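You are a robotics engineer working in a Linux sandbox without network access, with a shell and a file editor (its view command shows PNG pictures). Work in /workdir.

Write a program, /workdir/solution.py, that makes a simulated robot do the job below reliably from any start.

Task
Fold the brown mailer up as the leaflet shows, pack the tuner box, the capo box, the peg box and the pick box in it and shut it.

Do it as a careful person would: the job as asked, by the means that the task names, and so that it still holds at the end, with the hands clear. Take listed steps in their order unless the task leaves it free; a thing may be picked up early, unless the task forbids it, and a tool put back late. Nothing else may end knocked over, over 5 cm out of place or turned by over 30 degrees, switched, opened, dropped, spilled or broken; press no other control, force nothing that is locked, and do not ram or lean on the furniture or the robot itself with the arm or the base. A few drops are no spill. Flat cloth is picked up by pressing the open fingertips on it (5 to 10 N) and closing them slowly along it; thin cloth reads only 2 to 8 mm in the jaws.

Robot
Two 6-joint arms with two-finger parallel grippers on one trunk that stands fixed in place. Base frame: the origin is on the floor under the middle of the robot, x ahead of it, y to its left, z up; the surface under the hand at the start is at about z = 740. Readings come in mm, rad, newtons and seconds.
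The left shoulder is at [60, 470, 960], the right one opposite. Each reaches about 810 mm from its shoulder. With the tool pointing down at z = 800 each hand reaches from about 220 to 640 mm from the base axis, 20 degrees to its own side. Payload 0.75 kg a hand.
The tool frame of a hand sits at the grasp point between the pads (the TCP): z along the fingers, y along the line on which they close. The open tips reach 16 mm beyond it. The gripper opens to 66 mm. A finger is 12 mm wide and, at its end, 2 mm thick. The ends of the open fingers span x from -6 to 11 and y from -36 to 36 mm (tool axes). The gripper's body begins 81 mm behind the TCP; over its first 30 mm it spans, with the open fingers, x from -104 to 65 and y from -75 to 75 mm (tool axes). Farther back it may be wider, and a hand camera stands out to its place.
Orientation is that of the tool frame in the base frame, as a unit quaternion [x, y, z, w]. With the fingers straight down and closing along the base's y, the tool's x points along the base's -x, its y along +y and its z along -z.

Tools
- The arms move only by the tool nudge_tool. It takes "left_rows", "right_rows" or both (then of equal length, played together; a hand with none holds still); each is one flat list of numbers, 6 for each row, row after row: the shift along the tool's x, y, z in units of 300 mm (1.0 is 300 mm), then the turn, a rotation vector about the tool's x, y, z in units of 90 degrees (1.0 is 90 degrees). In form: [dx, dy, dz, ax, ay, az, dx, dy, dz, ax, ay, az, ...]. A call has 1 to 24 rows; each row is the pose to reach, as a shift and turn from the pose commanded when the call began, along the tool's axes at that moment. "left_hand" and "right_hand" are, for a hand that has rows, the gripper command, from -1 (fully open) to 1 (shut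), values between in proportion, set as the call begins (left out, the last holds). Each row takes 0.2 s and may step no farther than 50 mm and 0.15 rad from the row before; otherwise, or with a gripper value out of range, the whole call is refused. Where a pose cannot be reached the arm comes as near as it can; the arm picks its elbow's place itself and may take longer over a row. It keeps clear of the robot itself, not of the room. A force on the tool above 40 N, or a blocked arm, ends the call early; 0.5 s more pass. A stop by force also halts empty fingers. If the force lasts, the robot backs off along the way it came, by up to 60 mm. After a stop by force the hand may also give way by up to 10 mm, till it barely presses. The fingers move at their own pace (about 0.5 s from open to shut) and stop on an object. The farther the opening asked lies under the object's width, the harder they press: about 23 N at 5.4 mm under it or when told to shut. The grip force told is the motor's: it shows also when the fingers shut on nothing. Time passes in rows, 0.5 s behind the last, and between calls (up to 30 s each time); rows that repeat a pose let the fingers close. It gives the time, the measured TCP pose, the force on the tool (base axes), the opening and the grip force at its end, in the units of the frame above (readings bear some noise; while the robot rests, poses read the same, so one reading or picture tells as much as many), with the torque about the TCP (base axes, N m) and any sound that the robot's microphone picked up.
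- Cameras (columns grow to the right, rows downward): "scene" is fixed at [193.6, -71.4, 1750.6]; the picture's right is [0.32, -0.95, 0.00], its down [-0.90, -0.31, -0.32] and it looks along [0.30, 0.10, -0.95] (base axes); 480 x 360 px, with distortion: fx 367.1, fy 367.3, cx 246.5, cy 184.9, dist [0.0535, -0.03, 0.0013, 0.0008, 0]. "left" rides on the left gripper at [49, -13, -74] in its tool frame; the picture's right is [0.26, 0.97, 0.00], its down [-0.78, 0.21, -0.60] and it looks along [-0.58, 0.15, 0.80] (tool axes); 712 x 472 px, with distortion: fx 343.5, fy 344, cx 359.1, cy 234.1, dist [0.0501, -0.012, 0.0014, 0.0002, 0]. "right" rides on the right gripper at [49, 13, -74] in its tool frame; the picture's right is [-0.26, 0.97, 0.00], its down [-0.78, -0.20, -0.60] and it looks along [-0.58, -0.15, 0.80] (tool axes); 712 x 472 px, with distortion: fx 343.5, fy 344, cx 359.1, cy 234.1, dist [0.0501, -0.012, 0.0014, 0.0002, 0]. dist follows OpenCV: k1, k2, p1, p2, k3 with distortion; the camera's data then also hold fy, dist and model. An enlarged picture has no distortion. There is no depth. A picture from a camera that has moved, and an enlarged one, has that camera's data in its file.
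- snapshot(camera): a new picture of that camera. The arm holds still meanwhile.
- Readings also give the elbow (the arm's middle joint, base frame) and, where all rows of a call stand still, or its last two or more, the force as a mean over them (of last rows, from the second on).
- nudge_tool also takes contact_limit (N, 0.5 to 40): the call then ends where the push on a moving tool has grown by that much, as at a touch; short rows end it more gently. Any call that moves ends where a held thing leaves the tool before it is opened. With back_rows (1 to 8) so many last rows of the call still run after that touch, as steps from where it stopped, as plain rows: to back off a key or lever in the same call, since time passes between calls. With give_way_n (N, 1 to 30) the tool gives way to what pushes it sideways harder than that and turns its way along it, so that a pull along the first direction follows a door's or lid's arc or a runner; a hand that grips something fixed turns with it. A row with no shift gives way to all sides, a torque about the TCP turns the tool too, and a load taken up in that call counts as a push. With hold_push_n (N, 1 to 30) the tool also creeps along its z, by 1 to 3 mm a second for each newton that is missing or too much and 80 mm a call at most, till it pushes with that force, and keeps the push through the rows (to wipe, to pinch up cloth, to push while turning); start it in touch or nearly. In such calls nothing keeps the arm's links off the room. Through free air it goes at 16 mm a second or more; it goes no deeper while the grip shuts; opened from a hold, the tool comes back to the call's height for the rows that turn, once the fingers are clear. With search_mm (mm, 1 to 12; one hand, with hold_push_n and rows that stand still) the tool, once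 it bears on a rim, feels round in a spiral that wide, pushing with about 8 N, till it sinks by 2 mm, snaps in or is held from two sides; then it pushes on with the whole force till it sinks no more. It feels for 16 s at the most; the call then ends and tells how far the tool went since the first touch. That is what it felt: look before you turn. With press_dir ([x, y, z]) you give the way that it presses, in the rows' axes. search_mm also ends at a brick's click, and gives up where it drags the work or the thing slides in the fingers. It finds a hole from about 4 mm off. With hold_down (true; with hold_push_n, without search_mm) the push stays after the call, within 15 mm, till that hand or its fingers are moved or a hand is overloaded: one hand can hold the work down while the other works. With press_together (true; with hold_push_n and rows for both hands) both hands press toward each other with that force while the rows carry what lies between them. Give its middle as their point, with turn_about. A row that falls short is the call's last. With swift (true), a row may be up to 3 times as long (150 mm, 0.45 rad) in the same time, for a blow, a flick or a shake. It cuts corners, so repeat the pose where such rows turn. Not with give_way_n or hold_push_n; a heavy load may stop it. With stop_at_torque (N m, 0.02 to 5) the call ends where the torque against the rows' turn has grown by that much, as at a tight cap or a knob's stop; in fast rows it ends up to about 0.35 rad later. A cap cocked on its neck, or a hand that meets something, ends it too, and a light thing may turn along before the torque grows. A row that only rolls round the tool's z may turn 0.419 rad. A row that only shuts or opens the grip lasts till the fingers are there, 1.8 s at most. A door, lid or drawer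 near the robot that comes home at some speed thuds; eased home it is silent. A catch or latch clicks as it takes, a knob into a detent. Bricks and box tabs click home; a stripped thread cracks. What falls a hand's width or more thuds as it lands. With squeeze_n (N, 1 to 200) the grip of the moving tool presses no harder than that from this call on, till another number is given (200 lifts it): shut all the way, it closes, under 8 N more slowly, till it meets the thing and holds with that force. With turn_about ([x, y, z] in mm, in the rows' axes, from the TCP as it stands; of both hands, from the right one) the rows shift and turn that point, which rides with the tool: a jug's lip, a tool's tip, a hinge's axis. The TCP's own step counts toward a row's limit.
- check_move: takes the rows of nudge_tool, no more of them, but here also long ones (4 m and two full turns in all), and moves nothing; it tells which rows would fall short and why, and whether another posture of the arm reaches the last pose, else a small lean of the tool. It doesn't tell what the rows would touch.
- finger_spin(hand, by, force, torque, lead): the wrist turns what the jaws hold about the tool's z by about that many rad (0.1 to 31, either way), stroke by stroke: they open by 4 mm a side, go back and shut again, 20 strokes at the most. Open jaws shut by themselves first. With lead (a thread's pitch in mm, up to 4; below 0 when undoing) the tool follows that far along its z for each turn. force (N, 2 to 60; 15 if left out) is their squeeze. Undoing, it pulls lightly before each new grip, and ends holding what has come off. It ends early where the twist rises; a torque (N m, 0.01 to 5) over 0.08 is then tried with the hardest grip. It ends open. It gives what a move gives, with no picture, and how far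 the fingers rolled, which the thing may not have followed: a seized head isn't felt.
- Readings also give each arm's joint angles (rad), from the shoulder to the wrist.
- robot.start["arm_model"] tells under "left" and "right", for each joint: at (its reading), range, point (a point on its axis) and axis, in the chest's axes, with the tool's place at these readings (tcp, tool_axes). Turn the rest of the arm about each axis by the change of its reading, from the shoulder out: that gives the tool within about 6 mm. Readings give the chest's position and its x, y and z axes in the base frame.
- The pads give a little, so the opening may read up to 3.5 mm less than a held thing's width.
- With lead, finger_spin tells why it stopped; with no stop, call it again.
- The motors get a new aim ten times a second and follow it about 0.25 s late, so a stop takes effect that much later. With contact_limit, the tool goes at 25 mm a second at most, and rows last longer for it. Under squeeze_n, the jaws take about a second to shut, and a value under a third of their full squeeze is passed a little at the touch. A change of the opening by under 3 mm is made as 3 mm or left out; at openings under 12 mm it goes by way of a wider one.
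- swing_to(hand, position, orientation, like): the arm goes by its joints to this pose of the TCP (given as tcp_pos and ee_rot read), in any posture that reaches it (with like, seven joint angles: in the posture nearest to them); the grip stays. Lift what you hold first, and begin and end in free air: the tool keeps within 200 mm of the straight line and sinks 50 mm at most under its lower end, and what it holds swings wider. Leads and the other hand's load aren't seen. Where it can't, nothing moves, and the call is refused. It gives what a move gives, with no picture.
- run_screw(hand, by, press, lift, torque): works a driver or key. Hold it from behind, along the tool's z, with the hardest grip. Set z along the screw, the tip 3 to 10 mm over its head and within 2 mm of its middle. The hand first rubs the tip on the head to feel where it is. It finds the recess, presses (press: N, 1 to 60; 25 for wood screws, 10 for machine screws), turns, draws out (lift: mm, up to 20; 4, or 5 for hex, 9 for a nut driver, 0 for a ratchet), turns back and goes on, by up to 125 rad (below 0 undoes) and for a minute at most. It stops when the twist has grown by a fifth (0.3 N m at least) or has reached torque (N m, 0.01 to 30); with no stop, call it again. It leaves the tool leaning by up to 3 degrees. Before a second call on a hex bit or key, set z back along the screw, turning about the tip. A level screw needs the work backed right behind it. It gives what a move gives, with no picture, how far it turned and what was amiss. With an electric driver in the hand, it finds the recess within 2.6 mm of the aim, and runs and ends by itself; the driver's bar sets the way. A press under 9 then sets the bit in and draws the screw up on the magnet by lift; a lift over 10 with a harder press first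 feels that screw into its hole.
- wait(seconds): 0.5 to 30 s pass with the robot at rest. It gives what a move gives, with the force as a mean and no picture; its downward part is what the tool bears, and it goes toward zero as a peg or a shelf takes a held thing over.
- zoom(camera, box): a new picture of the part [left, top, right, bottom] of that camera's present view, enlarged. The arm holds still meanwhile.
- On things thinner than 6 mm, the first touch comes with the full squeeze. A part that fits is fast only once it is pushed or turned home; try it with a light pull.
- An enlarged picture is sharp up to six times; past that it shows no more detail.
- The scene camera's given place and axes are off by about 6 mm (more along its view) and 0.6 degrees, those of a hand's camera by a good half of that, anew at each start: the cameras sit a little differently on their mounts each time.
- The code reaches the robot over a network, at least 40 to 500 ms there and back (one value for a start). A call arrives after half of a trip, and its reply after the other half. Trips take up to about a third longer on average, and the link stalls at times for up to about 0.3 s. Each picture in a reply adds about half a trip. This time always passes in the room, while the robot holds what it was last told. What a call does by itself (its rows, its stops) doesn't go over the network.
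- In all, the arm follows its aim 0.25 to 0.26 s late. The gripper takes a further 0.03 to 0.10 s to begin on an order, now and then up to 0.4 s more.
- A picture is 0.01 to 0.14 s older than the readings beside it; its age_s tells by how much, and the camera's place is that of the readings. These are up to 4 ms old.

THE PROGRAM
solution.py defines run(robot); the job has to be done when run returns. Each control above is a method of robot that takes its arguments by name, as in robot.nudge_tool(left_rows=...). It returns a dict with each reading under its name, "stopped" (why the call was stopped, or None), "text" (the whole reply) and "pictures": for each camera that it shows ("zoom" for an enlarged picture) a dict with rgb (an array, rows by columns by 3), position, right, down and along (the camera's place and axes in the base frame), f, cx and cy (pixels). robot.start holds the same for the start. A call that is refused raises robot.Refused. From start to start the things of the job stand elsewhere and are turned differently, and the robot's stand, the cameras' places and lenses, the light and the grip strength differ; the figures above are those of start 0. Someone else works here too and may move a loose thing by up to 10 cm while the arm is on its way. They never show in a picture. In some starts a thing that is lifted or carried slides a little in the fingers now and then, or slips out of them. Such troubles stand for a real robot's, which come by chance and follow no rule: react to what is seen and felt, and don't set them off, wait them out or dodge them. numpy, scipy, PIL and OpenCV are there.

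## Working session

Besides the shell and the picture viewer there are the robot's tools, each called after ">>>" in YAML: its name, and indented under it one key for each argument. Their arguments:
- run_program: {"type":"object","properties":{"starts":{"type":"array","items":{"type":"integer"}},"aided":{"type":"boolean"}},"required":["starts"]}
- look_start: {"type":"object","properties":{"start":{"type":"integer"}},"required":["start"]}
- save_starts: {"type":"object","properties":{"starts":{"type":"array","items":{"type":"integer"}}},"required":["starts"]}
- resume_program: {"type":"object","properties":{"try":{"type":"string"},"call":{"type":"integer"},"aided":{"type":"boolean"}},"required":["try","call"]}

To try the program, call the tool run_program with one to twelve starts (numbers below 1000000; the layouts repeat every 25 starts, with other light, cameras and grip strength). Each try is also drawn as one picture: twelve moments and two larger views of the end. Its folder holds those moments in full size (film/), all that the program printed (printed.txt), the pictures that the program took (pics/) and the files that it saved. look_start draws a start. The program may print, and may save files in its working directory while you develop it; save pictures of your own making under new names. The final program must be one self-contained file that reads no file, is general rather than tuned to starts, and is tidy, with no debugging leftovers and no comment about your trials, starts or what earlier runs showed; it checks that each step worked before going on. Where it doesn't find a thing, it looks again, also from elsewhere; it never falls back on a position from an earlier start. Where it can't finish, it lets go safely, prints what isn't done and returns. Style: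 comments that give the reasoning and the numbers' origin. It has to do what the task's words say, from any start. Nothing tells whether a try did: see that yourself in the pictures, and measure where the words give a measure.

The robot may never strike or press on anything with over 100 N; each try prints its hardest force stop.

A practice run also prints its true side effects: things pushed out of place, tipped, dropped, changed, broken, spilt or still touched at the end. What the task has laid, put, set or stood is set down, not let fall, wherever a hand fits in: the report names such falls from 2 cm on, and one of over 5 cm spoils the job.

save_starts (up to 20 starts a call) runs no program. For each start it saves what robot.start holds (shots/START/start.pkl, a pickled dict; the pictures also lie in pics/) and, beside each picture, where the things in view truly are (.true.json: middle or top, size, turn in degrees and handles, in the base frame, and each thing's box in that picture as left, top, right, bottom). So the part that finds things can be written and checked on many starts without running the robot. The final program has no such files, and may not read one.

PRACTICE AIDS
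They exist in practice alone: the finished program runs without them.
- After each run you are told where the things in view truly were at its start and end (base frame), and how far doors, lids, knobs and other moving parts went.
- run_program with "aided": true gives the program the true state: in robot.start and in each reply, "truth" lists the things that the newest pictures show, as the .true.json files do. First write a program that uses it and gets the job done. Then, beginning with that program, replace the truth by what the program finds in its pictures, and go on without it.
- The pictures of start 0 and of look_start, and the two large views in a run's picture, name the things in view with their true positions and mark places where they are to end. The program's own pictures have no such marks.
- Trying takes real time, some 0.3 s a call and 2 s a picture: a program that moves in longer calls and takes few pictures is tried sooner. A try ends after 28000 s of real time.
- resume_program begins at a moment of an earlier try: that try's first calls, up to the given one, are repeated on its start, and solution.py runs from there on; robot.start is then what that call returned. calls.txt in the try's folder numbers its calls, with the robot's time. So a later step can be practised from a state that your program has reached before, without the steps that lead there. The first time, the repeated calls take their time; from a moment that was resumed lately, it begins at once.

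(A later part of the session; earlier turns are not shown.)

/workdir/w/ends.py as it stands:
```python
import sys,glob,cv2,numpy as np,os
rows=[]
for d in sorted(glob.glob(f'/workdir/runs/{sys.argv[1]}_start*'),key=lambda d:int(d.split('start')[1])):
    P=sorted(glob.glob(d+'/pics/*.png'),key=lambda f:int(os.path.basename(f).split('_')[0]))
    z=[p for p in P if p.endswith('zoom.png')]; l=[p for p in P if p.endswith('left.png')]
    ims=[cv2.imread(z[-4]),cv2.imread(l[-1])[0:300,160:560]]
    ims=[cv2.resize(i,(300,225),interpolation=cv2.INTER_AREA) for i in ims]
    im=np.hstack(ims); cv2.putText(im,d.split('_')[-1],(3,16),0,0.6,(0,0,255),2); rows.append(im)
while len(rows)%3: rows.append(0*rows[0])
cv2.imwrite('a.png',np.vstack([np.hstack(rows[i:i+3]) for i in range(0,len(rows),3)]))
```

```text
truly, at the start (base frame, mm): brown mailer middle [355.0, 20.0, 741.0], turned -122.0 degrees; tuner box middle [364.0, 298.0, 750.0], turned -91.0 degrees; brown mailer inside top [358.0, 18.0, 743.0], turned -122.0 degrees; capo box middle [559.0, 249.0, 749.0], turned -71.0 degrees; peg box middle [583.0, -216.0, 750.0], turned -81.0 degrees; pick box middle [498.0, -253.0, 749.0], turned -75.0 degrees; brown mailer left front ear middle [346.0, 161.0, 741.0], turned to -0.0 degrees (shut 90.0, open 0.0); brown mailer left wall top middle [437.0, 150.0, 741.0], turned to 0.0 degrees (shut 90.0, open 0.0); brown mailer left inner wall middle [454.0, 177.0, 741.0], turned to 0.0 degrees (shut 90.0, open 0.0); brown mailer left outer wall middle [420.0, 123.0, 741.0], turned to -0.0 degrees (shut 90.0, open 0.0); brown mailer front wall middle [284.0, 65.0, 741.0], turned to 0.0 degrees (shut 90.0, open 0.0); brown mailer right outer wall middle [290.0, -83.0, 741.0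], turned to -0.0 degrees (shut 90.0, open 0.0); brown mailer right wall top middle [273.0, -110.0, 741.0], turned to 0.0 degrees (shut 90.0, open 0.0); brown mailer right inner wall middle [256.0, -137.0, 741.0], turned to 0.0 degrees (shut 90.0, open 0.0); brown mailer left back ear middle [486.0, 73.0, 741.0], turned to 0.0 degrees (shut 90.0, open 0.0); brown mailer right front ear middle [224.0, -33.0, 741.0], turned to -0.0 degrees (shut 90.0, open 0.0)
truly, at the end (base frame, mm): brown mailer middle [456.0, -19.0, 741.0], turned -95.0 degrees; brown mailer right wall top middle [448.0, -109.0, 798.0], turned to 93.2 degrees (shut 90.0, open 0.0); brown mailer right front ear middle [417.0, -106.0, 769.0], turned to 89.5 degrees (shut 90.0, open 0.0); brown mailer right outer wall middle [448.0, -112.0, 770.0], turned to 89.5 degrees (shut 90.0, open 0.0); brown mailer right inner wall middle [449.0, -105.0, 770.0], turned to 86.1 degrees (shut 90.0, open 0.0); brown mailer right lid wing middle [449.0, -101.0, 775.0], turned to 88.9 degrees (shut 90.0, open 0.0); brown mailer left wall top middle [464.0, 71.0, 798.0], turned to 93.1 degrees (shut 90.0, open 0.0); brown mailer left front ear middle [432.0, 74.0, 769.0], turned to 89.5 degrees (shut 90.0, open 0.0); brown mailer left outer wall middle [464.0, 74.0, 770.0], turned to 89.5 degrees (shut 90.0, open 0.0); brown mailer left inner wall middle [463.0, 67.0, 770.0], turned to 86.2 degrees (shut 90.0, open 0.0); brown mailer left lid wing middle [463.0, 63.0, 775.0], turned to 88.9 degrees (shut 90.0, open 0.0)
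truly, parts that move: brown mailer left front ear turns from 90 (shut) to 0 (open) degrees: -0 at the start, -27.9 to 148.9 on the way, 89.5 at the end; brown mailer left wall top turns from 90 (shut) to 0 (open) degrees: 0 at the start, -1.5 to 94.9 on the way, 93.1 at the end; brown mailer left inner wall turns from 90 (shut) to 0 (open) degrees: 0 at the start, 0 to 108.4 on the way, 86.2 at the end; brown mailer left outer wall turns from 90 (shut) to 0 (open) degrees: -0 at the start, -0.1 to 90.6 on the way, 89.5 at the end; brown mailer front wall turns from 90 (shut) to 0 (open) degrees: 0 at the start, 0 to 146.5 on the way, 89.2 at the end; brown mailer right outer wall turns from 90 (shut) to 0 (open) degrees: -0 at the start, -0.4 to 90.4 on the way, 89.5 at the end; brown mailer right wall top turns from 90 (shut) to 0 (open) degrees: 0 at the start, -2.2 to 98.3 on the way, 93.2 at the end; brown mailer right inner wall turns from 90 (shut) to 0 (open) degrees: 0 at the start, -0.1 to 103 on the way, 86.1 at the end
The mailer is folded, packed and shut.

start 74: the program ran to its end; ended at 1401 s after 478 calls; force stops 0; side effects: none; picture: runs/109_start74/film.png
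truly, at the start (base frame, mm): brown mailer middle [313.0, 78.0, 741.0], turned -97.0 degrees; tuner box middle [453.0, 307.0, 750.0], turned -82.0 degrees; brown mailer inside top [317.0, 77.0, 743.0], turned -97.0 degrees; capo box middle [533.0, 317.0, 749.0], turned -103.0 degrees; peg box middle [599.0, -218.0, 750.0], turned -50.0 degrees; pick box middle [400.0, -249.0, 749.0], turned -82.0 degrees; brown mailer left back ear middle [409.0, 181.0, 741.0], turned to 0.0 degrees (shut 90.0, open 0.0); brown mailer left inner wall middle [336.0, 262.0, 741.0], turned to 0.0 degrees (shut 90.0, open 0.0); brown mailer left wall top middle [332.0, 231.0, 741.0], turned to 0.0 degrees (shut 90.0, open 0.0); brown mailer right inner wall middle [291.0, -106.0, 741.0], turned to 0.0 degrees (shut 90.0, open 0.0); brown mailer left outer wall middle [328.0, 199.0, 741.0], turned to -0.0 degrees (shut 90.0, open 0.0); brown mailer right wall top middle [294.0, -75.0, 741.0], turned to 0.0 degrees (shut 90.0, open 0.0); brown mailer left lid wing middle [492.0, 159.0, 741.0], turned to 0.0 degrees (shut 90.0, open 0.0); brown mailer right outer wall middle [298.0, -43.0, 741.0], turned to -0.0 degrees (shut 90.0, open 0.0); brown mailer right back ear middle [381.0, -46.0, 741.0], turned to 0.0 degrees (shut 90.0, open 0.0); brown mailer right front ear middle [217.0, -25.0, 741.0], turned to -0.0 degrees (shut 90.0, open 0.0)
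truly, at the end (base frame, mm): brown mailer middle [460.0, -16.0, 741.0], turned -96.0 degrees; brown mailer right wall top middle [450.0, -106.0, 798.0], turned to 93.4 degrees (shut 90.0, open 0.0); brown mailer right outer wall middle [450.0, -109.0, 770.0], turned to 89.5 degrees (shut 90.0, open 0.0); brown mailer right inner wall middle [451.0, -102.0, 770.0], turned to 85.9 degrees (shut 90.0, open 0.0); brown mailer right lid wing middle [452.0, -98.0, 775.0], turned to 88.9 degrees (shut 90.0, open 0.0); brown mailer left wall top middle [469.0, 73.0, 798.0], turned to 92.8 degrees (shut 90.0, open 0.0); brown mailer left front ear middle [437.0, 76.0, 769.0], turned to 89.5 degrees (shut 90.0, open 0.0); brown mailer left outer wall middle [469.0, 77.0, 770.0], turned to 89.5 degrees (shut 90.0, open 0.0); brown mailer left inner wall middle [468.0, 70.0, 770.0], turned to 86.4 degrees (shut 90.0, open 0.0); brown mailer left lid wing middle [468.0, 65.0, 775.0], turned to 88.9 degrees (shut 90.0, open 0.0)
truly, parts that move: brown mailer left back ear turns from 90 (shut) to 0 (open) degrees: 0 at the start, -9.8 to 145.8 on the way, 89.5 at the end; brown mailer left inner wall turns from 90 (shut) to 0 (open) degrees: 0 at the start, -0.1 to 108.9 on the way, 86.4 at the end; brown mailer left wall top turns from 90 (shut) to 0 (open) degrees: 0 at the start, -0.9 to 94.9 on the way, 92.8 at the end; brown mailer right inner wall turns from 90 (shut) to 0 (open) degrees: 0 at the start, -0.1 to 104.5 on the way, 85.9 at the end; brown mailer left outer wall turns from 90 (shut) to 0 (open) degrees: -0 at the start, -0.1 to 90.5 on the way, 89.5 at the end; brown mailer right wall top turns from 90 (shut) to 0 (open) degrees: 0 at the start, -1 to 98.7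 on the way, 93.4 at the end; brown mailer left lid wing turns from 90 (shut) to 0 (open) degrees: 0 at the start, -0.3 to 90 on the way, 88.9 at the end; brown mailer right outer wall turns from 90 (shut) to 0 (open) degrees: -0 at the start, -0.3 to 90.4 on the way, 89.5 at the end
The mailer is folded, packed and shut.

start 73: the program ran to its end; ended at 1345 s after 477 calls; force stops 0; side effects: none; picture: runs/109_start73/film.png
truly, at the start (base frame, mm): brown mailer middle [315.0, 67.0, 741.0], turned -86.0 degrees; tuner box middle [417.0, 280.0, 750.0], turned -86.0 degrees; brown mailer inside top [319.0, 67.0, 743.0], turned -86.0 degrees; capo box middle [564.0, 343.0, 749.0], turned -101.0 degrees; peg box middle [691.0, -220.0, 750.0], turned -122.0 degrees; pick box middle [445.0, -181.0, 749.0], turned -111.0 degrees; brown mailer right inner wall middle [328.0, -118.0, 741.0], turned to 0.0 degrees (shut 90.0, open 0.0); brown mailer right wall top middle [326.0, -87.0, 741.0], turned to 0.0 degrees (shut 90.0, open 0.0); brown mailer right outer wall middle [324.0, -55.0, 741.0], turned to -0.0 degrees (shut 90.0, open 0.0); brown mailer right back ear middle [406.0, -41.0, 741.0], turned to 0.0 degrees (shut 90.0, open 0.0); brown mailer right front ear middle [241.0, -53.0, 741.0], turned to -0.0 degrees (shut 90.0, open 0.0); brown mailer left back ear middle [389.0, 187.0, 741.0], turned to 0.0 degrees (shut 90.0, open 0.0); brown mailer left outer wall middle [306.0, 189.0, 741.0], turned to -0.0 degrees (shut 90.0, open 0.0); brown mailer left wall top middle [304.0, 220.0, 741.0], turned to 0.0 degrees (shut 90.0, open 0.0); brown mailer left inner wall middle [302.0, 252.0, 741.0], turned to 0.0 degrees (shut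 90.0, open 0.0); brown mailer left lid wing middle [475.0, 181.0, 741.0], turned to 0.0 degrees (shut 90.0, open 0.0)
truly, at the end (base frame, mm): brown mailer middle [459.0, -14.0, 741.0], turned -95.0 degrees; brown mailer right wall top middle [451.0, -103.0, 798.0], turned to 93.4 degrees (shut 90.0, open 0.0); brown mailer right front ear middle [420.0, -100.0, 769.0], turned to 89.5 degrees (shut 90.0, open 0.0); brown mailer right outer wall middle [451.0, -107.0, 770.0], turned to 89.5 degrees (shut 90.0, open 0.0); brown mailer right inner wall middle [451.0, -100.0, 770.0], turned to 85.9 degrees (shut 90.0, open 0.0); brown mailer right lid wing middle [452.0, -96.0, 775.0], turned to 88.9 degrees (shut 90.0, open 0.0); brown mailer left wall top middle [467.0, 76.0, 798.0], turned to 93.2 degrees (shut 90.0, open 0.0); brown mailer left outer wall middle [468.0, 80.0, 770.0], turned to 89.5 degrees (shut 90.0, open 0.0); brown mailer left inner wall middle [467.0, 72.0, 770.0], turned to 86.1 degrees (shut 90.0, open 0.0); brown mailer left lid wing middle [467.0, 68.0, 775.0], turned to 88.9 degrees (shut 90.0, open 0.0)
truly, parts that move: brown mailer right inner wall turns from 90 (shut) to 0 (open) degrees: 0 at the start, -0.1 to 106.5 on the way, 85.9 at the end; brown mailer right wall top turns from 90 (shut) to 0 (open) degrees: 0 at the start, -0.9 to 98.4 on the way, 93.4 at the end; brown mailer right outer wall turns from 90 (shut) to 0 (open) degrees: -0 at the start, -0.3 to 90.4 on the way, 89.5 at the end; brown mailer right back ear turns from 90 (shut) to 0 (open) degrees: 0 at the start, -23.8 to 147.1 on the way, 89.5 at the end; brown mailer right front ear turns from 90 (shut) to 0 (open) degrees: -0 at the start, -32.9 to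 149.5 on the way, 89.5 at the end; brown mailer left back ear turns from 90 (shut) to 0 (open) degrees: 0 at the start, -10.3 to 147.8 on the way, 89.5 at the end; brown mailer left outer wall turns from 90 (shut) to 0 (open) degrees: -0 at the start, -0.1 to 90.5 on the way, 89.5 at the end; brown mailer left wall top turns from 90 (shut) to 0 (open) degrees: 0 at the start, -0.7 to 95.9 on the way, 93.2 at the end
The mailer is folded, packed and shut.
```

```bash
cd /workdir/w && cmp /workdir/solution.py bak/sol109.py && echo same && python ends.py 109 && ls -la a.png && wc -l /workdir/solution.py
```

```text
same
-rw-r--r-- 1 agent agent 2397492 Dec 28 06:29 a.png
2142 /workdir/solution.py
```

View /workdir/w/a.png

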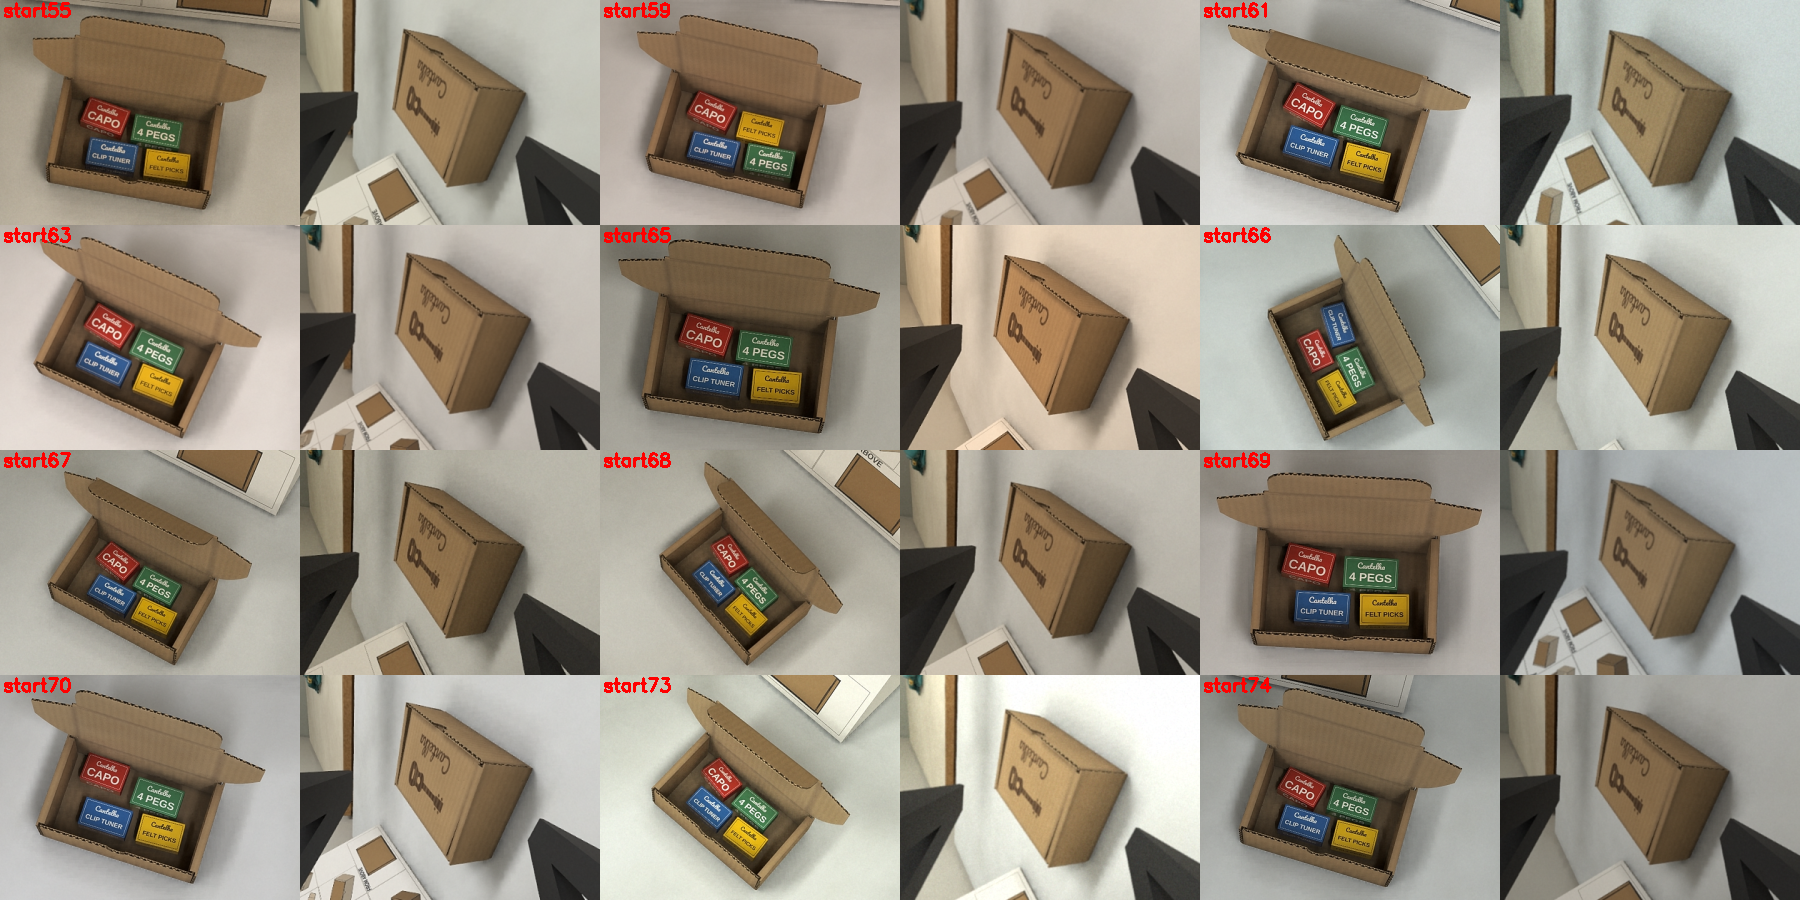

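```bash
cd /workdir/w && cat ends.py && cat lg.sh && ls /workdir | head -30
```

```text
import sys,glob,cv2,numpy as np,os
rows=[]
for d in sorted(glob.glob(f'/workdir/runs/{sys.argv[1]}_start*'),key=lambda d:int(d.split('start')[1])):
    P=sorted(glob.glob(d+'/pics/*.png'),key=lambda f:int(os.path.basename(f).split('_')[0]))
    z=[p for p in P if p.endswith('zoom.png')]; l=[p for p in P if p.endswith('left.png')]
    ims=[cv2.imread(z[-4]),cv2.imread(l[-1])[0:300,160:560]]
    ims=[cv2.resize(i,(300,225),interpolation=cv2.INTER_AREA) for i in ims]
    im=np.hstack(ims); cv2.putText(im,d.split('_')[-1],(3,16),0,0.6,(0,0,255),2); rows.append(im)
while len(rows)%3: rows.append(0*rows[0])
cv2.imwrite('a.png',np.vstack([np.hstack(rows[i:i+3]) for i in range(0,len(rows),3)]))
#!/bin/bash
# lg.sh run [grep pattern] [width]
grep -v '^\.\.\.' /workdir/runs/$1/printed.txt | sed -E 's/wing[LR]=-?[0-2] //g; s/  +/ /g; s/\[ /[/g; s/\. / /g; s/\.\]/]/g; s/ sq [0-9.]+//' | grep -E "${2:-.}" | grep -v '^ *$' | cut -c1-${3:-165}
pics
runs
shots
solution.py
start0
w
```

```bash
cd /workdir/runs && for d in 109_start*; do echo "== $d: $(grep -v '^\s*$' $d/printed.txt | tr '\n' '|' | cut -c1-300)"; done; ls 109_start66; grep -il -E 'thud|slip|left the' 109_start*/calls.txt; cd /workdir && python -m py_compile solution.py && echo compiles; grep -n -E '\bopen\(|imread|pickle|truth|np\.load' solution.py | head
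```

```text
== 109_start55: The mailer is folded, packed and shut.|
== 109_start59: The mailer is folded, packed and shut.|
== 109_start61: The mailer is folded, packed and shut.|
== 109_start63: The mailer is folded, packed and shut.|
== 109_start65: The mailer is folded, packed and shut.|
== 109_start66: Trouble: the inner wall slipped from the fingers|The mailer is folded, packed and shut.|
== 109_start67: The mailer is folded, packed and shut.|
== 109_start68: The mailer is folded, packed and shut.|
== 109_start69: The mailer is folded, packed and shut.|
== 109_start70: Trouble: an ear on the left is not folded in|The mailer is folded, packed and shut.|
== 109_start73: The mailer is folded, packed and shut.|
== 109_start74: The mailer is folded, packed and shut.|
calls.txt
film
film.png
pics
printed.txt
solution.py
compiles
```

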